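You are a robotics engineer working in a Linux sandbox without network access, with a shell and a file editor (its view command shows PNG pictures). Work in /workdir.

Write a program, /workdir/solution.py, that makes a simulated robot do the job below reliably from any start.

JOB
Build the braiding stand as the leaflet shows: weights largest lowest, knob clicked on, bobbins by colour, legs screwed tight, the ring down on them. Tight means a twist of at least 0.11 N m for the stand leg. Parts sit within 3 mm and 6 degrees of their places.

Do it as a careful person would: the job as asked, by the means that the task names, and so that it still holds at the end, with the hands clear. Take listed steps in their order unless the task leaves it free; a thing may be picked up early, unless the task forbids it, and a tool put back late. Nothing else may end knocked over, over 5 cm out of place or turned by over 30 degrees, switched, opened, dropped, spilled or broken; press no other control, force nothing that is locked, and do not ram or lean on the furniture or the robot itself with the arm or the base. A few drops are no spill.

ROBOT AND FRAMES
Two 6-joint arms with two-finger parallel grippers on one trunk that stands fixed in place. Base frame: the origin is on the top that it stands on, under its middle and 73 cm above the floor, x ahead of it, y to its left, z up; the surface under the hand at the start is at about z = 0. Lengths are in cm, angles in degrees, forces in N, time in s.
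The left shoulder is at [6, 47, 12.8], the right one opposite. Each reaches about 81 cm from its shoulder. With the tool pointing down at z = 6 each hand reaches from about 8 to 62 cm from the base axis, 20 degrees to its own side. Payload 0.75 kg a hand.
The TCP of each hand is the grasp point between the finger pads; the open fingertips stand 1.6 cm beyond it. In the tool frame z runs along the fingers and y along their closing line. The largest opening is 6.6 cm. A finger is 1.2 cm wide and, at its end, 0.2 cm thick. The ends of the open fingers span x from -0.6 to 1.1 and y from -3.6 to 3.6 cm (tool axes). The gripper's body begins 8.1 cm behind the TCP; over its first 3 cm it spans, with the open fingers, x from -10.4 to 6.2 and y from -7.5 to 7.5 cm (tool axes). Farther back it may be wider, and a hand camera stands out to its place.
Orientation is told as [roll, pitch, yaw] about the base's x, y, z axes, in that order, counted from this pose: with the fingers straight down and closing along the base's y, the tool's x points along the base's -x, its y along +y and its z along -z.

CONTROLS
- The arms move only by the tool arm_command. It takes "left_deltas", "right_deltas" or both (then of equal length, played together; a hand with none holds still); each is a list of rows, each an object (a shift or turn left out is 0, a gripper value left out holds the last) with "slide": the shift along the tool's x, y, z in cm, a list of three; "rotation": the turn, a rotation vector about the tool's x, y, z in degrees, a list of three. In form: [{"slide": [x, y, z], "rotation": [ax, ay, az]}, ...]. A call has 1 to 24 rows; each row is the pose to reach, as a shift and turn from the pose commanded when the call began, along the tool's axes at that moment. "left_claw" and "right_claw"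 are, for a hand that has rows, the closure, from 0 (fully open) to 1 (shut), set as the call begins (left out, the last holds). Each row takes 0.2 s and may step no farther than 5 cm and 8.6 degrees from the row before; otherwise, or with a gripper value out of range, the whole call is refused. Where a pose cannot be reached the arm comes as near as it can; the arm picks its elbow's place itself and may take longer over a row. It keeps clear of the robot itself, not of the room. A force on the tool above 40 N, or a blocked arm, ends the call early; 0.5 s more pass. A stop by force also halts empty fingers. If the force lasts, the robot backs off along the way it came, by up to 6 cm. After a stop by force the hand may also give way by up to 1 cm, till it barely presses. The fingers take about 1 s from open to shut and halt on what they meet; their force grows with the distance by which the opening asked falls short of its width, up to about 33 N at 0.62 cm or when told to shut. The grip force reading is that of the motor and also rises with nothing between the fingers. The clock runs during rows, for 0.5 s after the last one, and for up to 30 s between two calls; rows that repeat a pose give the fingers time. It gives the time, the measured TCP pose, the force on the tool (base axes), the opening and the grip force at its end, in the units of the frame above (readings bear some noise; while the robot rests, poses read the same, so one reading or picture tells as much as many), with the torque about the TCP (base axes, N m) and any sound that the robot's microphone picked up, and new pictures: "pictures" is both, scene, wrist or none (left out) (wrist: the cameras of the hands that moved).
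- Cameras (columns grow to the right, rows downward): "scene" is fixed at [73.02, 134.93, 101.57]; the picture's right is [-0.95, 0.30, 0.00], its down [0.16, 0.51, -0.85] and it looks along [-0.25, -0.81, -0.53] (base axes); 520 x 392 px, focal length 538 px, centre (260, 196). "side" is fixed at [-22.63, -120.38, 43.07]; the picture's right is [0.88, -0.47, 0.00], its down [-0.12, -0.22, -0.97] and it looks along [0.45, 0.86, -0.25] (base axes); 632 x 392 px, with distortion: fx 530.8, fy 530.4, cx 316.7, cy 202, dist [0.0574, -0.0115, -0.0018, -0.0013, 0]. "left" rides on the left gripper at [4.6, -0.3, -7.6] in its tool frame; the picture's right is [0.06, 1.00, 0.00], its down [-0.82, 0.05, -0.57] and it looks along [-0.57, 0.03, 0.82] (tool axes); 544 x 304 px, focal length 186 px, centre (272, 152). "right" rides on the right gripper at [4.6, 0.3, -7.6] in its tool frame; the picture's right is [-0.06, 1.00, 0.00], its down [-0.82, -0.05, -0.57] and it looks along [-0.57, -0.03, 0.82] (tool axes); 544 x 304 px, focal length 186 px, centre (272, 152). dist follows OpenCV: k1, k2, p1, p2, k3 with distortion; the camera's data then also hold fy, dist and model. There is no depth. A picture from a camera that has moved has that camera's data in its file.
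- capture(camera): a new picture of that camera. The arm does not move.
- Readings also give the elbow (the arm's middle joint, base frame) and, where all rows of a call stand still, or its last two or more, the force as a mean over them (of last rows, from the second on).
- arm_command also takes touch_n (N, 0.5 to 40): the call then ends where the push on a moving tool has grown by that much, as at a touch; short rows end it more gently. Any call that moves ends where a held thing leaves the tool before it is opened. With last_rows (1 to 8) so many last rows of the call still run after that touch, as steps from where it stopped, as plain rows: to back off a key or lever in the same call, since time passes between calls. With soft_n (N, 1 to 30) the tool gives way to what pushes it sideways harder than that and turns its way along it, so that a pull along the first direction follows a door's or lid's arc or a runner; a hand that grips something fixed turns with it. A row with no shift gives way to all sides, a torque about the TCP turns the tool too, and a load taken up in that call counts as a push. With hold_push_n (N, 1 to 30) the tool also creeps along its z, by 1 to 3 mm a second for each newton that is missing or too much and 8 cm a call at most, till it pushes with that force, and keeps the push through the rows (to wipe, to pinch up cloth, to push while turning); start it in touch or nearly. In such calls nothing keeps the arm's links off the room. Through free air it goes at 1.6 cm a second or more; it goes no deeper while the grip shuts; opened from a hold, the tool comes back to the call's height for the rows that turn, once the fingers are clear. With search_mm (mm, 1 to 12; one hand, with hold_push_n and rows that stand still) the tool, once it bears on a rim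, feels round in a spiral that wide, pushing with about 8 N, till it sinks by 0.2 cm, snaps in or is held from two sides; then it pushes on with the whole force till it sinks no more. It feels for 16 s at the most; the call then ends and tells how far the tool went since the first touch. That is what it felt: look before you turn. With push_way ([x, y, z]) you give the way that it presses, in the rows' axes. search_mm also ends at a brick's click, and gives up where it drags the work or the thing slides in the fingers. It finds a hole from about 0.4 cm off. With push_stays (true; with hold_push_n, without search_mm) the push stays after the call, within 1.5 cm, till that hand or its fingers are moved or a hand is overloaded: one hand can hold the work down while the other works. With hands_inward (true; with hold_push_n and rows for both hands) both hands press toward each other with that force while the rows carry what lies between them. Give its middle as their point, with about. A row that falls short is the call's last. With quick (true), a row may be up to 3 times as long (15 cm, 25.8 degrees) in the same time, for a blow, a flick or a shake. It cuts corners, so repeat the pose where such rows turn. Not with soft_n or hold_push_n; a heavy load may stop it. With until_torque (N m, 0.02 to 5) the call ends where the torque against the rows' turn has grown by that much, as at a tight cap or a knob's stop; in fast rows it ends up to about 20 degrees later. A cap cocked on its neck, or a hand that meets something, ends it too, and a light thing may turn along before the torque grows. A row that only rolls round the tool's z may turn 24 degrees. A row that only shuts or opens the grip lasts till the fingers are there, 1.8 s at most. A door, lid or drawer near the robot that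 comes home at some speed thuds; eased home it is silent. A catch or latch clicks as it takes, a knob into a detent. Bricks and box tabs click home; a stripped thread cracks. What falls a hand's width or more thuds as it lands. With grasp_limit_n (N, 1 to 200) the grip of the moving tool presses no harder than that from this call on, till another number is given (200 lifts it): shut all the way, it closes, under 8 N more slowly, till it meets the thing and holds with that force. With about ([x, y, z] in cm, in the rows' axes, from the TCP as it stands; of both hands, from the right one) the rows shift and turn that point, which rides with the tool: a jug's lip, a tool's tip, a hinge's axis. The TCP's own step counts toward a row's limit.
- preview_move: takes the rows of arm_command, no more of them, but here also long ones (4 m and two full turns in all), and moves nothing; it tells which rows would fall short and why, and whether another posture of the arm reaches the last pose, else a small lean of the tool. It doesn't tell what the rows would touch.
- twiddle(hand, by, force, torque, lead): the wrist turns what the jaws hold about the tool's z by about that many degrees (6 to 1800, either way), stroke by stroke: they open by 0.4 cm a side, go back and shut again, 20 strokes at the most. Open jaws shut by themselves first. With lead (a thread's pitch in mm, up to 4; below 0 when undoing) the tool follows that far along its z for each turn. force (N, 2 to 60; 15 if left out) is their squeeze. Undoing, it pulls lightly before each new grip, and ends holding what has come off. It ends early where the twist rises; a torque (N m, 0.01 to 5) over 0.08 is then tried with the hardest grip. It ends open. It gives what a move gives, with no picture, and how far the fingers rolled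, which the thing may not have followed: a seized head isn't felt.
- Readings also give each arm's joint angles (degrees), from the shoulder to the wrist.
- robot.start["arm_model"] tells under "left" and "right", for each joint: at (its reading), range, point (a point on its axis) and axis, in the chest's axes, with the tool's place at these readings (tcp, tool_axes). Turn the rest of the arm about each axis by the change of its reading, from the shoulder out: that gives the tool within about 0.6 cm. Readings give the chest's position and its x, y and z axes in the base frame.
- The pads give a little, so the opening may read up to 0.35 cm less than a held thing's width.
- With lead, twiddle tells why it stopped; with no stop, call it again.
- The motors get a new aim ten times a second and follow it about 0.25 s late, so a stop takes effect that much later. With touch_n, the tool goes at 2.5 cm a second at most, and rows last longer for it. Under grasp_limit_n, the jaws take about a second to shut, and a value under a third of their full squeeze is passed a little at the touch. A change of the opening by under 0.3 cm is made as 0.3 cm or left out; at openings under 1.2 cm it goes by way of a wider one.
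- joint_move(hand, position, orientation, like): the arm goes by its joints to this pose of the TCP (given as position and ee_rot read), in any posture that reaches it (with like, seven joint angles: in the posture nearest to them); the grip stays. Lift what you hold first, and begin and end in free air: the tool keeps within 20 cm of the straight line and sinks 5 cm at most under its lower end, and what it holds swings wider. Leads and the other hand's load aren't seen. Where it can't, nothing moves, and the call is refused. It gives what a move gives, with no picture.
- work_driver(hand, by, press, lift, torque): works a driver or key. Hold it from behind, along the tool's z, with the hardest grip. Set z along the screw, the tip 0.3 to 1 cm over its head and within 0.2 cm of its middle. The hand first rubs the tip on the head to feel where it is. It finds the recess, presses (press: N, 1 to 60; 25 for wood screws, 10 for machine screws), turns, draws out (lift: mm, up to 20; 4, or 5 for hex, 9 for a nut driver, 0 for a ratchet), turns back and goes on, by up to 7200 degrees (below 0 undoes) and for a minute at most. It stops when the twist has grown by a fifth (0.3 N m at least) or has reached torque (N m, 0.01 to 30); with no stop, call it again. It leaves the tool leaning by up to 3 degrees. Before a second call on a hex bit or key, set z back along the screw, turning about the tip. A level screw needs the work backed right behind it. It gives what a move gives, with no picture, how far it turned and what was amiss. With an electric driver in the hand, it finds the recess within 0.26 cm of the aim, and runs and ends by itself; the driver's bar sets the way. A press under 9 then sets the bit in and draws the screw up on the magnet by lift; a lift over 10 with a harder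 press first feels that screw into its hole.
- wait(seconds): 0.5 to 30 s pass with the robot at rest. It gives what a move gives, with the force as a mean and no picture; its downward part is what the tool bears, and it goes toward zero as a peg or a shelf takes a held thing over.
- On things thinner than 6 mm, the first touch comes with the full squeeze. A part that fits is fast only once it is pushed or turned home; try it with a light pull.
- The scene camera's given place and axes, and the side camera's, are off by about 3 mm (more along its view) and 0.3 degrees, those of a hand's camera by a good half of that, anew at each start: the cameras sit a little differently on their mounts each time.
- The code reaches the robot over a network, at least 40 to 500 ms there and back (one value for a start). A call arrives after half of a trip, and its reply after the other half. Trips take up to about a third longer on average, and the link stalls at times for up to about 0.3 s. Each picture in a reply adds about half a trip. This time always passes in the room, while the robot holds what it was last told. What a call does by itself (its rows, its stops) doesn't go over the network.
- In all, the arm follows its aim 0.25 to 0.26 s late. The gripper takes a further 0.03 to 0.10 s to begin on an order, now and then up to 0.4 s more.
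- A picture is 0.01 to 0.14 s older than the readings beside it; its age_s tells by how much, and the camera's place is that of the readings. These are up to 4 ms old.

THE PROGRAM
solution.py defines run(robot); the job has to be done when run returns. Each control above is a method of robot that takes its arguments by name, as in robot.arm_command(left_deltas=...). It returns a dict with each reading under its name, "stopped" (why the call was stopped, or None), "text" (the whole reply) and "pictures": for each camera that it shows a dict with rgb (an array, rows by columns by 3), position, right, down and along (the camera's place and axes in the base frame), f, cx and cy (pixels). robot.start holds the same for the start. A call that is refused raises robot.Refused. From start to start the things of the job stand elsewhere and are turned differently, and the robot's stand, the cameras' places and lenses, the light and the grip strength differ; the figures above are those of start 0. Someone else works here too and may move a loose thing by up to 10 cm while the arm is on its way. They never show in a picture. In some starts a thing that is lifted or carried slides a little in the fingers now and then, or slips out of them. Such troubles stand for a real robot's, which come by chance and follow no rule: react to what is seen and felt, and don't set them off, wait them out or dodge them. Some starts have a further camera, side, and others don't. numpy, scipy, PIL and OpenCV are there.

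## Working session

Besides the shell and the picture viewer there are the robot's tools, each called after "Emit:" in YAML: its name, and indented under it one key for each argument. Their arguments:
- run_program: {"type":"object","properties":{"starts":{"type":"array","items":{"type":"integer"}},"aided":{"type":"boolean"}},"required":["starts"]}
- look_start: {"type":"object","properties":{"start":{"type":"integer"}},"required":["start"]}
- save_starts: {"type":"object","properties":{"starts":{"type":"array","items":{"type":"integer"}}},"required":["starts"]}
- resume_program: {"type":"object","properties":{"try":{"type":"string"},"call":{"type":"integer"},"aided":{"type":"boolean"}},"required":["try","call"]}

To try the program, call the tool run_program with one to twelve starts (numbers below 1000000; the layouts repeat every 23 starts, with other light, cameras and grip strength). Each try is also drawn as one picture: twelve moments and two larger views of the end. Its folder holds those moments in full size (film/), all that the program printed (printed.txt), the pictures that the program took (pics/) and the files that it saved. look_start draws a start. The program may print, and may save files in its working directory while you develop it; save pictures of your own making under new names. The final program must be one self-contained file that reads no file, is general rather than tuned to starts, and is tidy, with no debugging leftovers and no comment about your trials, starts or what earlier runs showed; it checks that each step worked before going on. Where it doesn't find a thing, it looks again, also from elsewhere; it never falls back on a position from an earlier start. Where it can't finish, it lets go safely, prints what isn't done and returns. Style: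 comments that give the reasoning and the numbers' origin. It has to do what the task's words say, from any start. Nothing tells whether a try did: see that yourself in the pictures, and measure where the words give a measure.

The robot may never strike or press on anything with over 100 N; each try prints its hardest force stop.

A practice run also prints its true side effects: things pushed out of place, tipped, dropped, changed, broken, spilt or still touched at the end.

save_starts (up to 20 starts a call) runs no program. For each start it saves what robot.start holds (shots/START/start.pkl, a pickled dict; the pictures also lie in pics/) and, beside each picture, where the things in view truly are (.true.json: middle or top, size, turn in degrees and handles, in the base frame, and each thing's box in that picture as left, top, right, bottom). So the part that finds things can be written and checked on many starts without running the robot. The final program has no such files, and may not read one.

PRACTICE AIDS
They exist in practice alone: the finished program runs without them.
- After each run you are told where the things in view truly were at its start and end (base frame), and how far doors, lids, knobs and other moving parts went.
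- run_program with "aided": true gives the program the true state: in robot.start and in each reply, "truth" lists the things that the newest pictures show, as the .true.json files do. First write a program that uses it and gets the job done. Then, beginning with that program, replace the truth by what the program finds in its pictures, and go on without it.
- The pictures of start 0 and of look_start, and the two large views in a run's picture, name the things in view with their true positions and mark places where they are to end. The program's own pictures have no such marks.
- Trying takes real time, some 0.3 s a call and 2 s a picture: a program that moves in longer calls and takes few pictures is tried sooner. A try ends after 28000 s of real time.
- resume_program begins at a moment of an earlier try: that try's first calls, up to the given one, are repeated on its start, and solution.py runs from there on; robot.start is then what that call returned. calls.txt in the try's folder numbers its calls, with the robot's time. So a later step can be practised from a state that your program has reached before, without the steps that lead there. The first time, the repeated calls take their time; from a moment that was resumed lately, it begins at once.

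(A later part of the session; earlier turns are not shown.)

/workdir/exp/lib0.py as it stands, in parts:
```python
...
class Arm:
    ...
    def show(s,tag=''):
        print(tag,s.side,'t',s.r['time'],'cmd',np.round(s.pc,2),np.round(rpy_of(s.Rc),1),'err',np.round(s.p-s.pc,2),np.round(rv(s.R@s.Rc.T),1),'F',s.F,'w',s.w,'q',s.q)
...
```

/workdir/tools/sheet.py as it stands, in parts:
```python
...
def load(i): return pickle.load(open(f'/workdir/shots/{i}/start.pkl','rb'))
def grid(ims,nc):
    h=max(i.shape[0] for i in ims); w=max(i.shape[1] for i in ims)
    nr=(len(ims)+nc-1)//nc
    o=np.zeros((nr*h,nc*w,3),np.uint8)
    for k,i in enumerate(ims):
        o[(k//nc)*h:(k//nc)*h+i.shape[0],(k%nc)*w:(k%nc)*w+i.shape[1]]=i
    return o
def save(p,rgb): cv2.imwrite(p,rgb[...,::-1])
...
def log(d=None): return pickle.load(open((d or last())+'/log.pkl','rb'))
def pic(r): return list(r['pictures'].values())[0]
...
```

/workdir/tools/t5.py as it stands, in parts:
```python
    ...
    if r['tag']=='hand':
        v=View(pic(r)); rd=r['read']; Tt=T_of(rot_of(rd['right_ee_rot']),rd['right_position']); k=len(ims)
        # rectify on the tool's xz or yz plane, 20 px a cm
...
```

View /workdir/view/a.png

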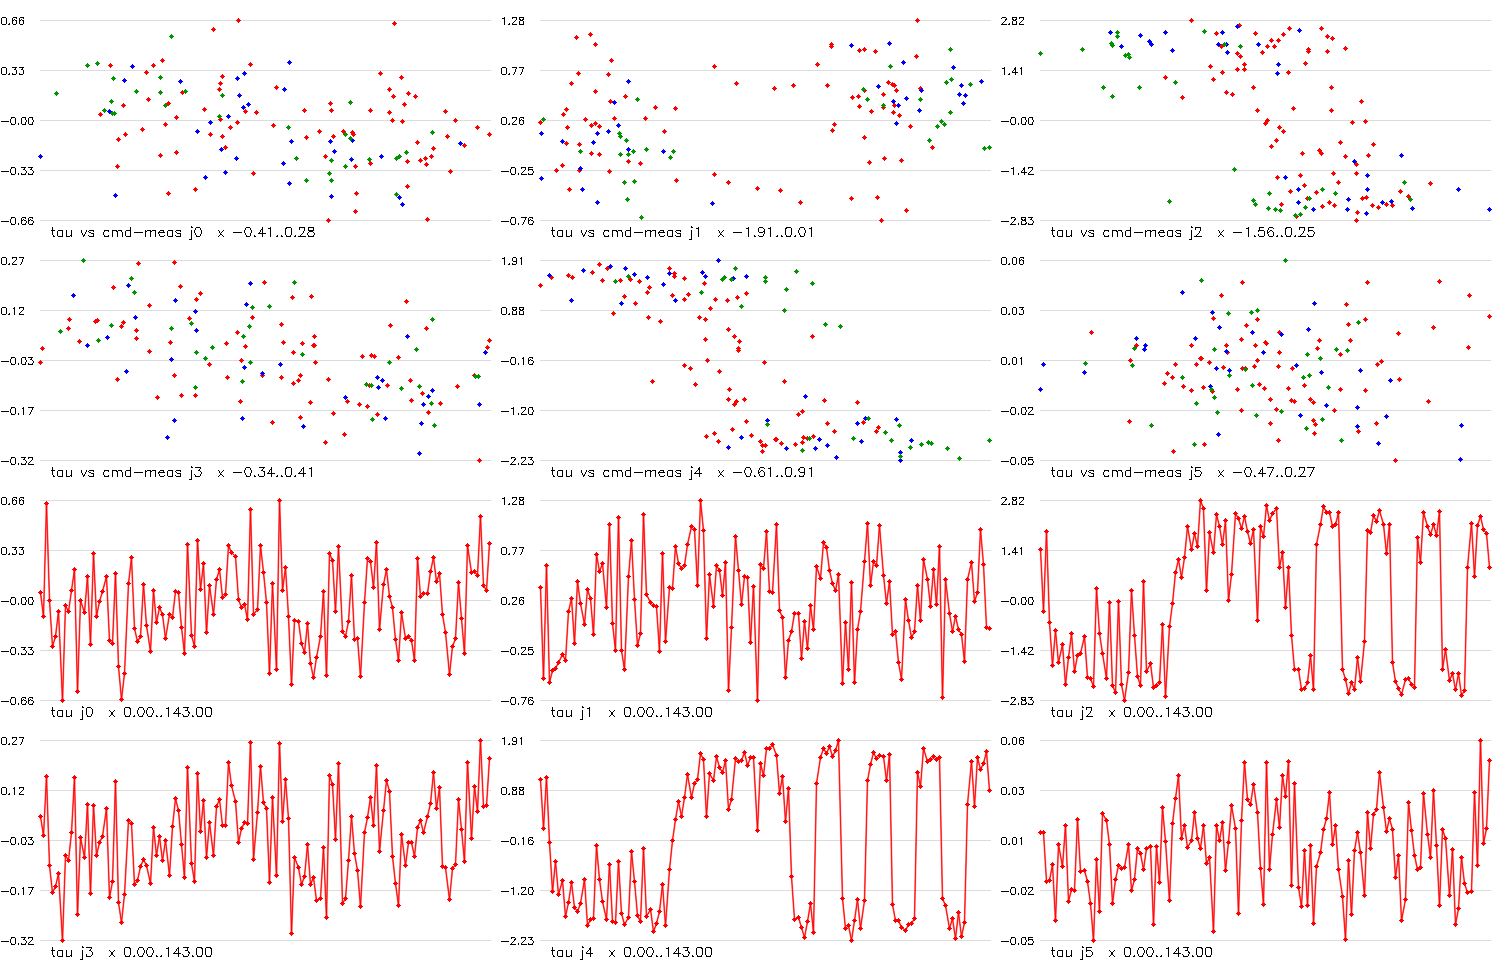

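```bash
cd /workdir; df -h /workdir | tail -1; mkdir -p src; cat > src/a_head.py <<'E'
"""Builds the braiding stand with two soft, friction-bound arms.

Lengths are in cm and angles in degrees. A "pose" is a 4 x 4 matrix.
"""
import cv2
import numpy as np
from scipy.spatial.transform import Rotation

# ---------------------------------------------------------------- geometry

UP = np.array([0., 0., 1.])
TOOL_DOWN = np.diag([-1., 1., -1.])     # the tool's axes at roll = pitch = yaw = 0
norm = np.linalg.norm


def turn(vector):
    """Rotation matrix of a rotation vector."""
    return cv2.Rodrigues(np.radians(np.asarray(vector, float)))[0]


def turn_of(matrix):
    """Rotation vector of a rotation matrix."""
    return Rotation.from_matrix(matrix).as_rotvec(degrees=True)


def rot_y(angle):
    c, s = np.cos(np.radians(angle)), np.sin(np.radians(angle))
    return np.array([[c, 0, s], [0, 1, 0], [-s, 0, c]])


def rot_z(angle):
    c, s = np.cos(np.radians(angle)), np.sin(np.radians(angle))
    return np.array([[c, -s, 0], [s, c, 0], [0, 0, 1]])


def pose(place=(0, 0, 0), axes=np.eye(3)):
    result = np.eye(4)
    result[:3, :3], result[:3, 3] = axes, place
    return result


def inverse(frame):
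    return pose(-frame[:3, :3].T @ frame[:3, 3], frame[:3, :3].T)


def carry(frame, points):
    """Points given in a frame, expressed in that frame's parent."""
    return np.asarray(points, float) @ frame[:3, :3].T + frame[:3, 3]


def displaced(frame, change):
    """The frame shifted by change[:3] and turned about its own origin by change[3:]."""
    return pose(frame[:3, 3] + change[:3], turn(change[3:]) @ frame[:3, :3])


def difference(frame, reference):
    """The change that `displaced` needs to get from reference to frame."""
    return np.r_[frame[:3, 3] - reference[:3, 3], turn_of(frame[:3, :3] @ reference[:3, :3].T)]


def raised(frame, height):
    return pose(frame[:3, 3] + height * UP, frame[:3, :3])


def tool_axes(yaw, lean=0.):
    """Fingers down, closing line level, the tips leaning toward `yaw` by `lean`."""
    return rot_z(yaw) @ rot_y(-lean) @ TOOL_DOWN


def bearing(vector):
    return np.degrees(np.arctan2(vector[1], vector[0]))


def heading(angle):
    return rot_z(angle)[:, 0]


def wrap(angle, period=360.):
    return (angle + period / 2) % period - period / 2


def lathe(profile, at=(0, 0, 0), sides=40):
    """Corners of an upright solid of revolution with the given (radius, height) profile."""
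    angles = np.arange(sides) * 2 * np.pi / sides
    return np.vstack([np.c_[r * np.cos(angles), r * np.sin(angles), np.full(sides, z)]
                      for r, z in profile]) + at


def box(xs, ys, zs):
    return np.array([[x, y, z] for x in xs for y in ys for z in zs], float)


class Failure(Exception):
    """A step did not work; the message says which."""


E
cat > src/b_arm.py <<'E'
# ---------------------------------------------------------------- the arm

class Arm:
    """Kinematics and friction-aware motion of one arm.

    Joint vectors are (waist, shoulder, elbow, forearm roll, wrist pitch, tool roll) as the motors
    read them. The hand truly lies elsewhere; `errors` holds what Calibration has learnt of that.
    """

    LOW = np.array([-170, -100, 19, -100, 12, -168])    # inside the joint ranges, and clear of the
    HIGH = np.array([170, 67, 165, 100, 122, 168])      # stretched elbow and the straight wrist
    # Half the band in which an aim can move without its joint following, from slow ramps.
    FRICTION = np.array([.14, .62, .30, .18, .28, .08])
    MOVED = np.array([.05, .08, .12, .11, .11, .11])    # a reading's change beyond its rounding

    def __init__(self, robot, side):
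        self.robot, self.side = robot, side
        self.mirror = np.array([1, 1, 1, 1, 1, 1] if side == 'right' else [-1, 1, 1, -1, 1, -1])
        model = robot.start['arm_model'][side]
        points = np.array(model['point'])
        self.shoulder = points[1] + robot.start['chest position']
        upper = points[3] - points[1]
        self.upper = norm(upper)
        self.forearm = norm(points[5] - points[3])
        self.hand = norm(model['tcp'] - points[5])
        # The elbow is offset, so the upper arm leans by this much at a shoulder reading of zero.
        outward = heading(model['at'][0] * self.mirror[0])
        self.crook = np.degrees(np.arctan2(upper @ outward, upper[2])) - model['at'][1]
        self.errors = np.zeros(15)
        self.read(robot.start)
        self.mount = inverse(self.read_pose) @ camera_pose(robot.start['pictures'][side])
        self.aim = self.q.copy()
        self.droop = np.zeros(6)        # middle of each joint's friction band, as aim - reading

    def chain(self, q):
        """The tool's pose for these joint angles, and its derivative by them."""
        waist = rot_z(q[0])
        forearm = waist @ rot_y(q[1] + q[2])
        rolled = forearm @ rot_z(q[3])
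        axes = rolled @ rot_y(q[4]) @ rot_z(q[5])
        elbow = self.shoulder + self.upper * (waist @ rot_y(q[1] + self.crook))[:, 2]
        wrist = elbow + self.forearm * forearm[:, 2]
        tcp = wrist + self.hand * axes[:, 2]
        spin = np.array([UP, waist[:, 1], waist[:, 1], forearm[:, 2], rolled[:, 1], axes[:, 2]])
        lever = tcp - np.array([self.shoulder, self.shoulder, elbow, wrist, wrist, wrist])
        return pose(tcp, axes), np.vstack([np.radians(np.cross(spin, lever)).T, spin.T])

    def angles(self, tool):
        """Elbow-up joint angles for a pose; beyond reach, those of the stretched arm."""
        span = tool[:3, 3] - self.hand * tool[:3, 2] - self.shoulder
        a, b = self.upper, self.forearm
        bend = np.arccos(np.clip((span @ span - a * a - b * b) / (2 * a * b), -1, 1))
        lean = (np.arctan2(norm(span[:2]), span[2])
                - np.arctan2(b * np.sin(bend), a + b * np.cos(bend)))
        q = [bearing(span), np.degrees(lean) - self.crook, np.degrees(bend) + self.crook]
        rest = (rot_z(q[0]) @ rot_y(q[1] + q[2])).T @ tool[:3, :3]
        return np.array(q + [bearing(rest[:, 2]), np.degrees(np.arccos(np.clip(rest[2, 2], -1, 1))),
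                             bearing([-rest[2, 0], rest[2, 1]])])

    def joint_errors(self, q, errors):
        """True minus read joint angles: an offset each, and sag that grows with the lever."""
        lever = -self.chain(q)[1][2]
        return errors[:6] + lever * np.array([0, errors[6], errors[7], 0, errors[8], 0])

    def tool(self, q=None, errors=None):
        """Where the tool truly is at these readings."""
        q = self.q if q is None else q
        errors = self.errors if errors is None else errors
        return self.chain(q + self.joint_errors(q, errors))[0]

    def lens(self, errors=None):
        """The camera's true pose in the tool's frame."""
        return displaced(self.mount, (self.errors if errors is None else errors)[9:])

    def readings_for(self, tool):
        """The readings at which the tool truly has this pose."""
        q = self.angles(tool)
        return q - self.joint_errors(q, self.errors)

    def margin(self, tool):
        """Degrees left to the nearest joint limit at this pose; below zero it is out of reach."""
        q = self.readings_for(tool)
        return min((q - self.LOW).min(), (self.HIGH - q).min())

    def refined(self, q, read_pose):
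        """Joint readings (rounded to 0.1 degree) sharpened by a finer reading of the pose."""
        at, jacobian = self.chain(q)
        weight = 1 / np.array([.012, .012, .012, .04, .04, .04])
        rows = np.vstack([jacobian * weight[:, None], np.eye(6) / .04])
        wanted = np.r_[difference(read_pose, at) * weight, np.zeros(6)]
        return q + np.linalg.lstsq(rows, wanted, rcond=None)[0]

    def read(self, reply):
        side = self.side
        axes = Rotation.from_euler('xyz', reply[side + '_ee_rot'], degrees=True).as_matrix()
        self.read_pose = pose(reply[side + '_position'], axes @ TOOL_DOWN)
        joints = np.delete(reply[side + '_joint angles'], 2) * self.mirror
        self.q = self.refined(joints, self.read_pose)
        self.width = reply[side + '_grip_width']
        self.force = np.array(reply[side + '_contact_force'])
        self.reply = reply

    def send(self, aims, **options):
        """Plays a list of joint aims, one a row, in as many calls as that takes."""
        for first in range(0, len(aims), 24):
            back = inverse(self.chain(self.aim)[0])
            batch = aims[first:first + 24]
            steps = [back @ self.chain(q)[0] for q in batch]
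            rows = [{'slide': s[:3, 3].tolist(), 'rotation': turn_of(s[:3, :3]).tolist()}
                    for s in steps]
            self.read(self.robot.arm_command(**{self.side + '_deltas': rows}, **options))
            self.aim = batch[-1].copy()
            if self.reply['stopped']:
                self.aim = self.q + self.droop
                raise Failure(f"the {self.side} arm was stopped: {self.reply['stopped']}")

    def follow(self, path, learn=True):
        """Moves through a list of joint readings.

        Each aim leads its reading by the friction in the direction of travel, so all joints set
        off together and the tool keeps to the path. Joints that stay rest mid-band. Where a joint
        ends up tells where its band now lies.
        """
        start, aims = self.q.copy(), []
        way = np.zeros(6)
        for before, q in zip([start] + path[:-1], path):
            way = np.where(abs(q - before) > .02, np.sign(q - before), way)
            aims.append(q + self.droop + way * self.FRICTION)
        self.send(aims)
        if learn:
            moved = abs(self.q - start) > self.MOVED
            seen = self.aim - self.q - np.where(way, way, np.sign(self.q - start)) * self.FRICTION
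            self.droop += np.where(moved, .7 * (seen - self.droop), .1 * way)

    def glide(self, route, pace=3.5):
        """Follows route(t), a true tool pose for t from 0 to 1, easing in and out."""
        probes = [route(t) for t in np.linspace(0, 1, 9)]
        steps = np.array([difference(b, a) for a, b in zip(probes, probes[1:])])
        # A row may step 5 cm and 8.6 degrees; the easing's peak speed is pi / 2 of its mean.
        rows = 8 * max(norm(steps[:, :3], axis=1).max() / pace, norm(steps[:, 3:], axis=1).max() / 7)
        count = int(rows * np.pi / 2) + 1
        times = (1 - np.cos(np.pi * np.arange(1, count + 1) / count)) / 2
        self.follow([self.readings_for(route(t)) for t in times])

    def straight(self, goal, pace=2.):
        start = self.tool()
        change = difference(goal, start)
        self.glide(lambda t: displaced(start, change * t), pace)

    def grip(self, width):
        """Opens or shuts to a width; zero squeezes with the full force."""
        rows = 3 + int(abs(self.width - width) * .8)
        self.send([self.aim] * rows, **{self.side + '_claw': 1 - min(width, OPEN) / OPEN})

    def look(self):
        picture = self.robot.capture(camera=self.side)['pictures'][self.side]
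        self.q = self.refined(self.q, camera_pose(picture) @ inverse(self.mount))
        return View(picture, self)


E
cat > src/c_vision.py <<'E'
# ---------------------------------------------------------------- seeing

OPEN = 6.6      # the fingers' largest opening
TIP = 1.6       # the fingertips beyond the TCP

# Directions in log colour. Ratios of channels hardly change with shade or exposure.
BRIGHT = np.ones(3) / 3
REDDER = np.array([1., -1., 0.])    # wood against the green table
WARMER = np.array([1., 0., -1.])    # brass against wood, wood against steel


def camera_pose(picture):
    axes = np.c_[picture['right'], picture['down'], picture['along']]
    return pose(picture['position'], Rotation.from_matrix(axes).as_matrix())


def finger_solids(width):
    """Blade and knuckle of both fingers in the tool's frame, as the other hand's camera sees them."""
    solids = []
    for sign in (-1, 1):
        inner = width / 2 - .05
        tip = box((-.65, .65), (inner, inner + .35), (TIP + .05,))
        root = box((-2.9, 2.9), (inner, inner + 2.5), (-4.3, -5.6))
        solids += [np.vstack([tip, root]) * [1, sign, 1]]
    return solids


class Piece:
    """A convex solid, or a flat mark on one, whose outline a picture should show.

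    `colour` is the direction in log colour that is higher inside than outside, by `least` or more;
    without it the piece only hides others. `trust` weighs its edge points.
    """

    def __init__(self, corners, colour=None, least=.08, trust=1., layer=0):
        self.corners, self.colour, self.least, self.trust = corners, colour, least, trust
        self.layer = layer      # -1: lies under all else, 0: ordered by distance, 1: a mark on top
        self.middle = corners.mean(0)


class View:
    """A hand camera's picture, with the arm's readings at that moment."""

    def __init__(self, picture, arm):
        self.arm, self.q, self.width = arm, arm.q.copy(), arm.width
        self.rgb, self.focal = picture['rgb'], picture['f']
        self.centre = np.array([picture['cx'], picture['cy']]) - .5
        self.log = np.log(self.rgb.astype(np.float32) + 10)     # the offset tames noise in the dark
        self.hidden = np.zeros(self.rgb.shape[:2], np.uint8)
        for solid in finger_solids(arm.width):
            self.paint(self.hidden, carry(inverse(arm.lens()), solid), 4)

    @property
    def camera(self):
        return self.arm.tool(self.q) @ self.arm.lens()

    def pixels(self, points):
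        """Pixel places of points in the camera's frame."""
        return points[..., :2] / np.maximum(points[..., 2:], .3) * self.focal + self.centre

    def paint(self, mask, corners, margin):
        """Marks a convex solid, given in the camera's frame, in a mask."""
        corners = corners[corners[:, 2] > .5]
        if len(corners) > 2:
            hull = cv2.convexHull(self.pixels(corners).clip(-5e3, 5e3).round().astype(np.int32))
            cv2.fillConvexPoly(mask, hull, 1)
            cv2.polylines(mask, [hull], True, 1, 2 * margin)

    def shows(self, pixels, hidden=None):
        """Which of these pixels lie in the picture and clear of the fingers."""
        hidden = self.hidden if hidden is None else hidden
        at = pixels.round().astype(int)
        inside = ((at > 1) & (at < np.array(hidden.shape[::-1]) - 2)).all(-1)
        inside[inside] = hidden[at[inside][:, 1], at[inside][:, 0]] == 0
        return inside

    def sample(self, pixels):
        """Log colours at a two-dimensional array of pixel places."""
        return cv2.remap(self.log, pixels.astype(np.float32), None, cv2.INTER_LINEAR,
                         borderMode=cv2.BORDER_REPLICATE)

    def outline(self, frame, corners, gap):
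        """Points `gap` pixels apart on a convex solid's outline, and the outward normals there."""
        seen = carry(frame, corners)
        corners, seen = corners[seen[:, 2] > .5], seen[seen[:, 2] > .5]
        if len(corners) < 3:
            return np.zeros((0, 3)), np.zeros((0, 2))
        pixels = self.pixels(seen)
        a = cv2.convexHull(pixels.astype(np.float32), returnPoints=False)[:, 0]
        b = np.roll(a, -1)
        sides = pixels[b] - pixels[a]
        lengths = norm(sides, axis=1) + 1e-9
        ends = np.r_[0, np.cumsum(lengths)]
        along = np.arange(gap / 2, ends[-1], gap)
        k = np.searchsorted(ends, along) - 1
        t = (along - ends[k]) / lengths[k]
        t = t * seen[a[k], 2] / (t * seen[a[k], 2] + (1 - t) * seen[b[k], 2])   # undo perspective
        points = corners[a[k]] + (corners[b[k]] - corners[a[k]]) * t[:, None]
        return points, np.c_[sides[k, 1], -sides[k, 0]] / lengths[k, None]

    def edges(self, pixels, normals, colours, reach):
        """Offset along each normal of the best colour step within reach, and that step's size."""
        offsets = np.arange(-reach - 3, reach + 3.01, .5)
        line = pixels[:, None] + normals[:, None] * offsets[None, :, None]
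        aside = .8 * np.c_[-normals[:, 1], normals[:, 0]][:, None]
        profile = ((self.sample(line + aside) + self.sample(line - aside)) / 2 * colours[:, None]).sum(2)
        taps = np.arange(-6, 7) * .5
        kernel = -taps * np.exp(-(taps / .9) ** 2 / 2)
        step = cv2.filter2D(profile, -1, kernel[None] / kernel[kernel > 0].sum())[:, 5:-5]
        offsets = offsets[6:-6]
        left, mid, right = step[:, :-2], step[:, 1:-1], step[:, 2:]
        score = np.where((mid > left) & (mid >= right), mid * np.exp(-.7 * (offsets / reach) ** 2), 0)
        best = np.arange(len(pixels)), score.argmax(1)
        a, b, c = left[best], mid[best], right[best]
        peak = offsets[best[1]] + (.25 * (a - c) / np.minimum(a - 2 * b + c, -1e-6)).clip(-.5, .5)
        return peak, np.where(score[best] > 0, b, 0)

    def match(self, frame, pieces, reach, hidden):
        """Pairs the pieces' visible outline points with edges of the picture."""
        hidden, found = hidden.copy(), []
        order = sorted(range(len(pieces)),
                       key=lambda k: (-pieces[k].layer, norm(carry(frame, pieces[k].middle))))
        for k in order:
            piece = pieces[k]
            if piece.colour is not None:
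                points, normals = self.outline(frame, piece.corners, 2.)
                keep = self.shows(self.pixels(carry(frame, points)), hidden)
                found.append((points[keep], normals[keep], np.full(keep.sum(), k)))
            if piece.layer == 0:
                self.paint(hidden, carry(frame, piece.corners), 2)
        points, normals, which = (np.concatenate(column) for column in zip(*found))
        pixels = self.pixels(carry(frame, points))
        if not len(points):
            return points, normals, pixels, which, np.zeros(0)
        colours = np.array([np.zeros(3) if p.colour is None else p.colour for p in pieces])
        offsets, steps = self.edges(pixels, normals, colours[which], reach)
        trust = np.array([p.trust for p in pieces])[which]
        trust[steps < np.array([p.least for p in pieces])[which]] = 0
        return points, normals, pixels + normals * offsets[:, None], which, trust

    def fit(self, pieces, guess, spread, reaches, hidden=None):
        """Moves a model, from a guess in the camera's frame, till its outlines lie on edges.

        `spread` is the guess's covariance; `reaches` are the search distances in pixels, round by
        round. Neighbouring edge points share their errors, so each counts as good to only 0.8 px.
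        """
        hidden = self.hidden if hidden is None else hidden
        prior, frame = np.linalg.inv(spread), guess
        for reach in reaches:
            points, normals, targets, which, trust = self.match(frame, pieces, reach, hidden)
            scale = max(.8, reach * .3)
            for _ in range(3):
                seen = carry(frame, points)
                miss = ((targets - self.pixels(seen)) * normals).sum(1)
                depth = seen[:, 2:]
                slope = self.focal / depth * np.c_[normals, -(normals * seen[:, :2]).sum(1) / depth[:, 0]]
                rows = np.c_[slope, np.radians(np.cross(seen - frame[:3, 3], slope))]
                weight = trust / (1 + (miss / scale) ** 2) ** 2 / scale ** 2
                information = rows.T @ (rows * weight[:, None]) + prior
                pull = rows.T @ (miss * weight) - prior @ difference(frame, guess)
                frame = displaced(frame, np.linalg.solve(information, pull))
        return Fit(frame, np.linalg.inv(information), which, (trust > 0) & (abs(miss) < 1.2))


class Fit:
    """A model's pose in the camera's frame, and how well the picture bears it out."""

    def __init__(self, frame, spread, which, good):
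        self.frame, self.spread, self.which, self.good = frame, spread, which, good
        self.count = int(good.sum())

    def share(self, pieces=None):
        """The part of the (chosen) pieces' visible outline that lies on an edge."""
        good = self.good if pieces is None else self.good[np.isin(self.which, pieces)]
        return good.sum() / (len(good) + 4)


def spread_in(axes, shift, tilt):
    """Covariance of a pose whose errors along and about the given axes have these sizes."""
    root = np.zeros((6, 6))
    root[:3, :3], root[3:, 3:] = axes * shift, axes * tilt
    return root @ root.T


E
cat > tools/t7.py <<'E'
import sys; sys.path[:0]=['tools','exp']
from sheet import *
for f in ('a_head','b_arm','c_vision'): exec(open(f'src/{f}.py').read())
np.set_printoptions(precision=3,suppress=True,linewidth=200)
class R: pass
for i in (0,3,7,17):
    R.start=load(i)
    for s in ('left','right'):
        a=Arm(R,s); print(a.upper,a.forearm,a.hand,a.crook,difference(a.chain(a.q)[0],a.read_pose),a.angles(a.read_pose)-a.q)
R.start=load(0); a=Arm(R,'right'); ims=[]
for r in [r for r in log('runs/009_start0') if r['tag']=='claw'][::2]:
    a.read(r); v=View(pic(r),a); o=np.clip(v.rgb*1.5,0,255).astype(np.uint8)
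    cv2.drawContours(o,cv2.findContours(v.hidden,cv2.RETR_LIST,cv2.CHAIN_APPROX_NONE)[0],-1,(255,0,0)); ims.append(o[80:])
save('view/a.png',grid(ims,3))
E
python3 tools/t7.py
```

```text
/dev/vda        252G  1.7G   80G   2% /
30.585834956724657 30.003696438938988 19.972526129661215 11.214243278987261 [ 0.006 -0.006  0.007  0.023  0.024 -0.007] [-0.008 -0.222  0.438  0.012 -0.248 -0.009]
30.58556849234619 30.004647973272405 19.971942819866072 11.223465252893734 [ 0.001 -0.002 -0.001  0.018 -0.012  0.036] [ 0.013  0.009 -0.013 -0.014  0.019  0.048]
30.591953190340757 29.99430779331305 19.973667665203603 11.224625228628227 [-0.001  0.009  0.002 -0.002  0.01  -0.014] [-0.008  0.04  -0.073  0.01   0.029 -0.018]
30.58425411874548 29.999903333177592 19.97199539355044 11.222500429736858 [ 0.002  0.005  0.002 -0.022  0.041  0.019] [-0.012 -0.037  0.048  0.01  -0.056  0.008]
30.58362143370206 30.00478295205616 19.973407320735237 11.219186474303207 [-0.004  0.002 -0.003 -0.014 -0.002 -0.024] [-0.     0.035 -0.068  0.006  0.046 -0.023]
30.591791382656886 29.99472286919817 19.982204583078413 11.228423324103582 [-0.006 -0.008  0.001  0.045  0.026  0.009] [ 0.033  0.018 -0.021 -0.051  0.002  0.043]
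30.58894735030939 29.995834710839436 19.972022932091782 11.236076786546594 [ 0.006 -0.01   0.007  0.046  0.04   0.006] [ 0.002 -0.071  0.105  0.001 -0.095  0.008]
30.59211990039265 30.005284534561575 19.982795099785218 11.22231373113317 [ 0.005 -0.006  0.009 -0.045  0.023  0.022] [ 0.005 -0.042  0.079  0.01  -0.088  0.028]
```

View /workdir/view/a.png

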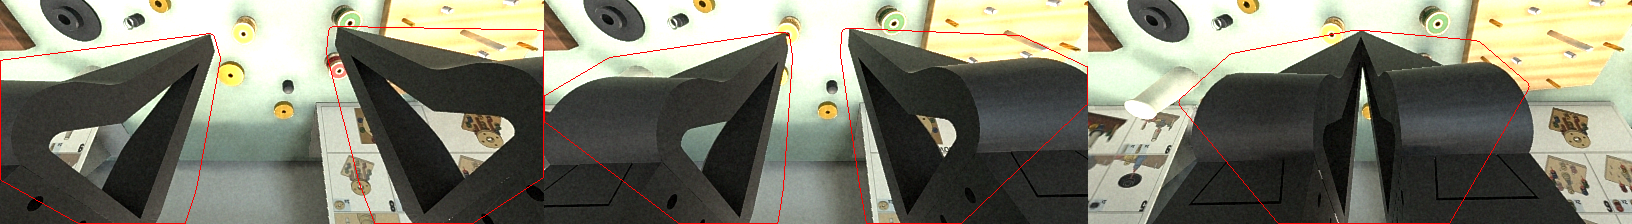

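Emit:
save_starts:
  starts: [23,24,25,26,27,28,29,30,31,32,33,34,35,36,37,38,39,40,41,42]

```text
shots/23: start.pkl, pics/000_scene.true.json, pics/000_right.true.json, pics/000_left.true.json, pics/000_side.true.json
shots/24: start.pkl, pics/000_scene.true.json, pics/000_right.true.json, pics/000_left.true.json, pics/000_side.true.json
shots/25: start.pkl, pics/000_scene.true.json, pics/000_right.true.json, pics/000_left.true.json, pics/000_side.true.json
shots/26: start.pkl, pics/000_scene.true.json, pics/000_right.true.json, pics/000_left.true.json, pics/000_side.true.json
shots/27: start.pkl, pics/000_scene.true.json, pics/000_right.true.json, pics/000_left.true.json, pics/000_side.true.json
shots/28: start.pkl, pics/000_scene.true.json, pics/000_right.true.json, pics/000_left.true.json, pics/000_side.true.json
shots/29: start.pkl, pics/000_scene.true.json, pics/000_right.true.json, pics/000_left.true.json, pics/000_side.true.json
shots/30: start.pkl, pics/000_scene.true.json, pics/000_right.true.json, pics/000_left.true.json, pics/000_side.true.json
shots/31: start.pkl, pics/000_scene.true.json, pics/000_right.true.json, pics/000_left.true.json, pics/000_side.true.json
shots/32: start.pkl, pics/000_scene.true.json, pics/000_right.true.json, pics/000_left.true.json, pics/000_side.true.json
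shots/33: start.pkl, pics/000_scene.true.json, pics/000_right.true.json, pics/000_left.true.json, pics/000_side.true.json
shots/34: start.pkl, pics/000_scene.true.json, pics/000_right.true.json, pics/000_left.true.json, pics/000_side.true.json
shots/35: start.pkl, pics/000_scene.true.json, pics/000_right.true.json, pics/000_left.true.json, pics/000_side.true.json
shots/36: start.pkl, pics/000_scene.true.json, pics/000_right.true.json, pics/000_left.true.json, pics/000_side.true.json
shots/37: start.pkl, pics/000_scene.true.json, pics/000_right.true.json, pics/000_left.true.json, pics/000_side.true.json
shots/38: start.pkl, pics/000_scene.true.json, pics/000_right.true.json, pics/000_left.true.json, pics/000_side.true.json
shots/39: start.pkl, pics/000_scene.true.json, pics/000_right.true.json, pics/000_left.true.json, pics/000_side.true.json
shots/40: start.pkl, pics/000_scene.true.json, pics/000_right.true.json, pics/000_left.true.json, pics/000_side.true.json
shots/41: start.pkl, pics/000_scene.true.json, pics/000_right.true.json, pics/000_left.true.json, pics/000_side.true.json
shots/42: start.pkl, pics/000_scene.true.json, pics/000_right.true.json, pics/000_left.true.json, pics/000_side.true.json
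```

```bash
cd /workdir && ls -la . src tools exp && cat src/a_head.py
```

```text
.:
total 52
drwxr-xr-x 10 agent agent 4096 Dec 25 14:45 .
drwxr-xr-x 22 root  root  4096 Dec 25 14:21 ..
drwxr-xr-x  2 agent agent 4096 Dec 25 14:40 exp
drwxr-xr-x  2 agent agent 4096 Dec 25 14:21 pics
drwxr-xr-x 13 agent agent 4096 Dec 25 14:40 runs
drwxr-xr-x 45 agent agent 4096 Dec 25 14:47 shots
-rw-r--r--  1 agent agent 4383 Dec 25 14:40 solution.py
drwxr-xr-x  2 agent agent 4096 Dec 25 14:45 src
drwxr-xr-x  3 agent agent 4096 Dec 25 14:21 start0
drwxr-xr-x  2 agent agent 4096 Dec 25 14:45 tools
drwxr-xr-x  2 agent agent 4096 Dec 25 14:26 view

exp:
total 340
drwxr-xr-x  2 agent agent   4096 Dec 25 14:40 .
drwxr-xr-x 10 agent agent   4096 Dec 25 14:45 ..
-rw-r--r--  1 agent agent 297765 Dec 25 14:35 cal.pkl
-rw-r--r--  1 agent agent    694 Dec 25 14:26 e1.py
-rw-r--r--  1 agent agent    914 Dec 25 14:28 e2.py
-rw-r--r--  1 agent agent   1143 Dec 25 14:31 e3.py
-rw-r--r--  1 agent agent   1335 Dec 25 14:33 e4.py
-rw-r--r--  1 agent agent   1256 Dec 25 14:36 e5.py
-rw-r--r--  1 agent agent    664 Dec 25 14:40 e6.py
-rw-r--r--  1 agent agent   1180 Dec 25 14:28 kin.py
-rw-r--r--  1 agent agent   2539 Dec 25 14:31 lib0.py
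-rw-r--r--  1 agent agent   4928 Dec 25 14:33 vis0.py

src:
total 36
drwxr-xr-x  2 agent agent 4096 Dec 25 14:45 .
drwxr-xr-x 10 agent agent 4096 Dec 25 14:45 ..
-rw-r--r--  1 agent agent 2750 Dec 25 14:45 a_head.py
-rw-r--r--  1 agent agent 8282 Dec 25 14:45 b_arm.py
-rw-r--r--  1 agent agent 9167 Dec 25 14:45 c_vision.py

tools:
total 40
drwxr-xr-x  2 agent agent 4096 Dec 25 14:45 .
drwxr-xr-x 10 agent agent 4096 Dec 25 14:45 ..
-rw-r--r--  1 agent agent 1567 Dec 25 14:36 sheet.py
-rw-r--r--  1 agent agent  486 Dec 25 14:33 t1.py
-rw-r--r--  1 agent agent 2257 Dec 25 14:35 t2.py
-rw-r--r--  1 agent agent  587 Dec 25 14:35 t3.py
-rw-r--r--  1 agent agent 1469 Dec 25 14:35 t4.py
-rw-r--r--  1 agent agent 1553 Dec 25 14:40 t5.py
-rw-r--r--  1 agent agent  646 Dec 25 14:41 t6.py
-rw-r--r--  1 agent agent  751 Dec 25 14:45 t7.py
"""Builds the braiding stand with two soft, friction-bound arms.

Lengths are in cm and angles in degrees. A "pose" is a 4 x 4 matrix.
"""
import cv2
import numpy as np
from scipy.spatial.transform import Rotation

# ---------------------------------------------------------------- geometry

UP = np.array([0., 0., 1.])
TOOL_DOWN = np.diag([-1., 1., -1.])     # the tool's axes at roll = pitch = yaw = 0
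norm = np.linalg.norm


def turn(vector):
    """Rotation matrix of a rotation vector."""
    return cv2.Rodrigues(np.radians(np.asarray(vector, float)))[0]


def turn_of(matrix):
    """Rotation vector of a rotation matrix."""
    return Rotation.from_matrix(matrix).as_rotvec(degrees=True)


def rot_y(angle):
    c, s = np.cos(np.radians(angle)), np.sin(np.radians(angle))
    return np.array([[c, 0, s], [0, 1, 0], [-s, 0, c]])


def rot_z(angle):
    c, s = np.cos(np.radians(angle)), np.sin(np.radians(angle))
    return np.array([[c, -s, 0], [s, c, 0], [0, 0, 1]])


def pose(place=(0, 0, 0), axes=np.eye(3)):
    result = np.eye(4)
    result[:3, :3], result[:3, 3] = axes, place
    return result


def inverse(frame):
    return pose(-frame[:3, :3].T @ frame[:3, 3], frame[:3, :3].T)


def carry(frame, points):
    """Points given in a frame, expressed in that frame's parent."""
    return np.asarray(points, float) @ frame[:3, :3].T + frame[:3, 3]


def displaced(frame, change):
    """The frame shifted by change[:3] and turned about its own origin by change[3:]."""
    return pose(frame[:3, 3] + change[:3], turn(change[3:]) @ frame[:3, :3])


def difference(frame, reference):
    """The change that `displaced` needs to get from reference to frame."""
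    return np.r_[frame[:3, 3] - reference[:3, 3], turn_of(frame[:3, :3] @ reference[:3, :3].T)]


def raised(frame, height):
    return pose(frame[:3, 3] + height * UP, frame[:3, :3])


def tool_axes(yaw, lean=0.):
    """Fingers down, closing line level, the tips leaning toward `yaw` by `lean`."""
    return rot_z(yaw) @ rot_y(-lean) @ TOOL_DOWN


def bearing(vector):
    return np.degrees(np.arctan2(vector[1], vector[0]))


def heading(angle):
    return rot_z(angle)[:, 0]


def wrap(angle, period=360.):
    return (angle + period / 2) % period - period / 2


def lathe(profile, at=(0, 0, 0), sides=40):
    """Corners of an upright solid of revolution with the given (radius, height) profile."""
    angles = np.arange(sides) * 2 * np.pi / sides
    return np.vstack([np.c_[r * np.cos(angles), r * np.sin(angles), np.full(sides, z)]
                      for r, z in profile]) + at


def box(xs, ys, zs):
    return np.array([[x, y, z] for x in xs for y in ys for z in zs], float)


class Failure(Exception):
    """A step did not work; the message says which."""
```

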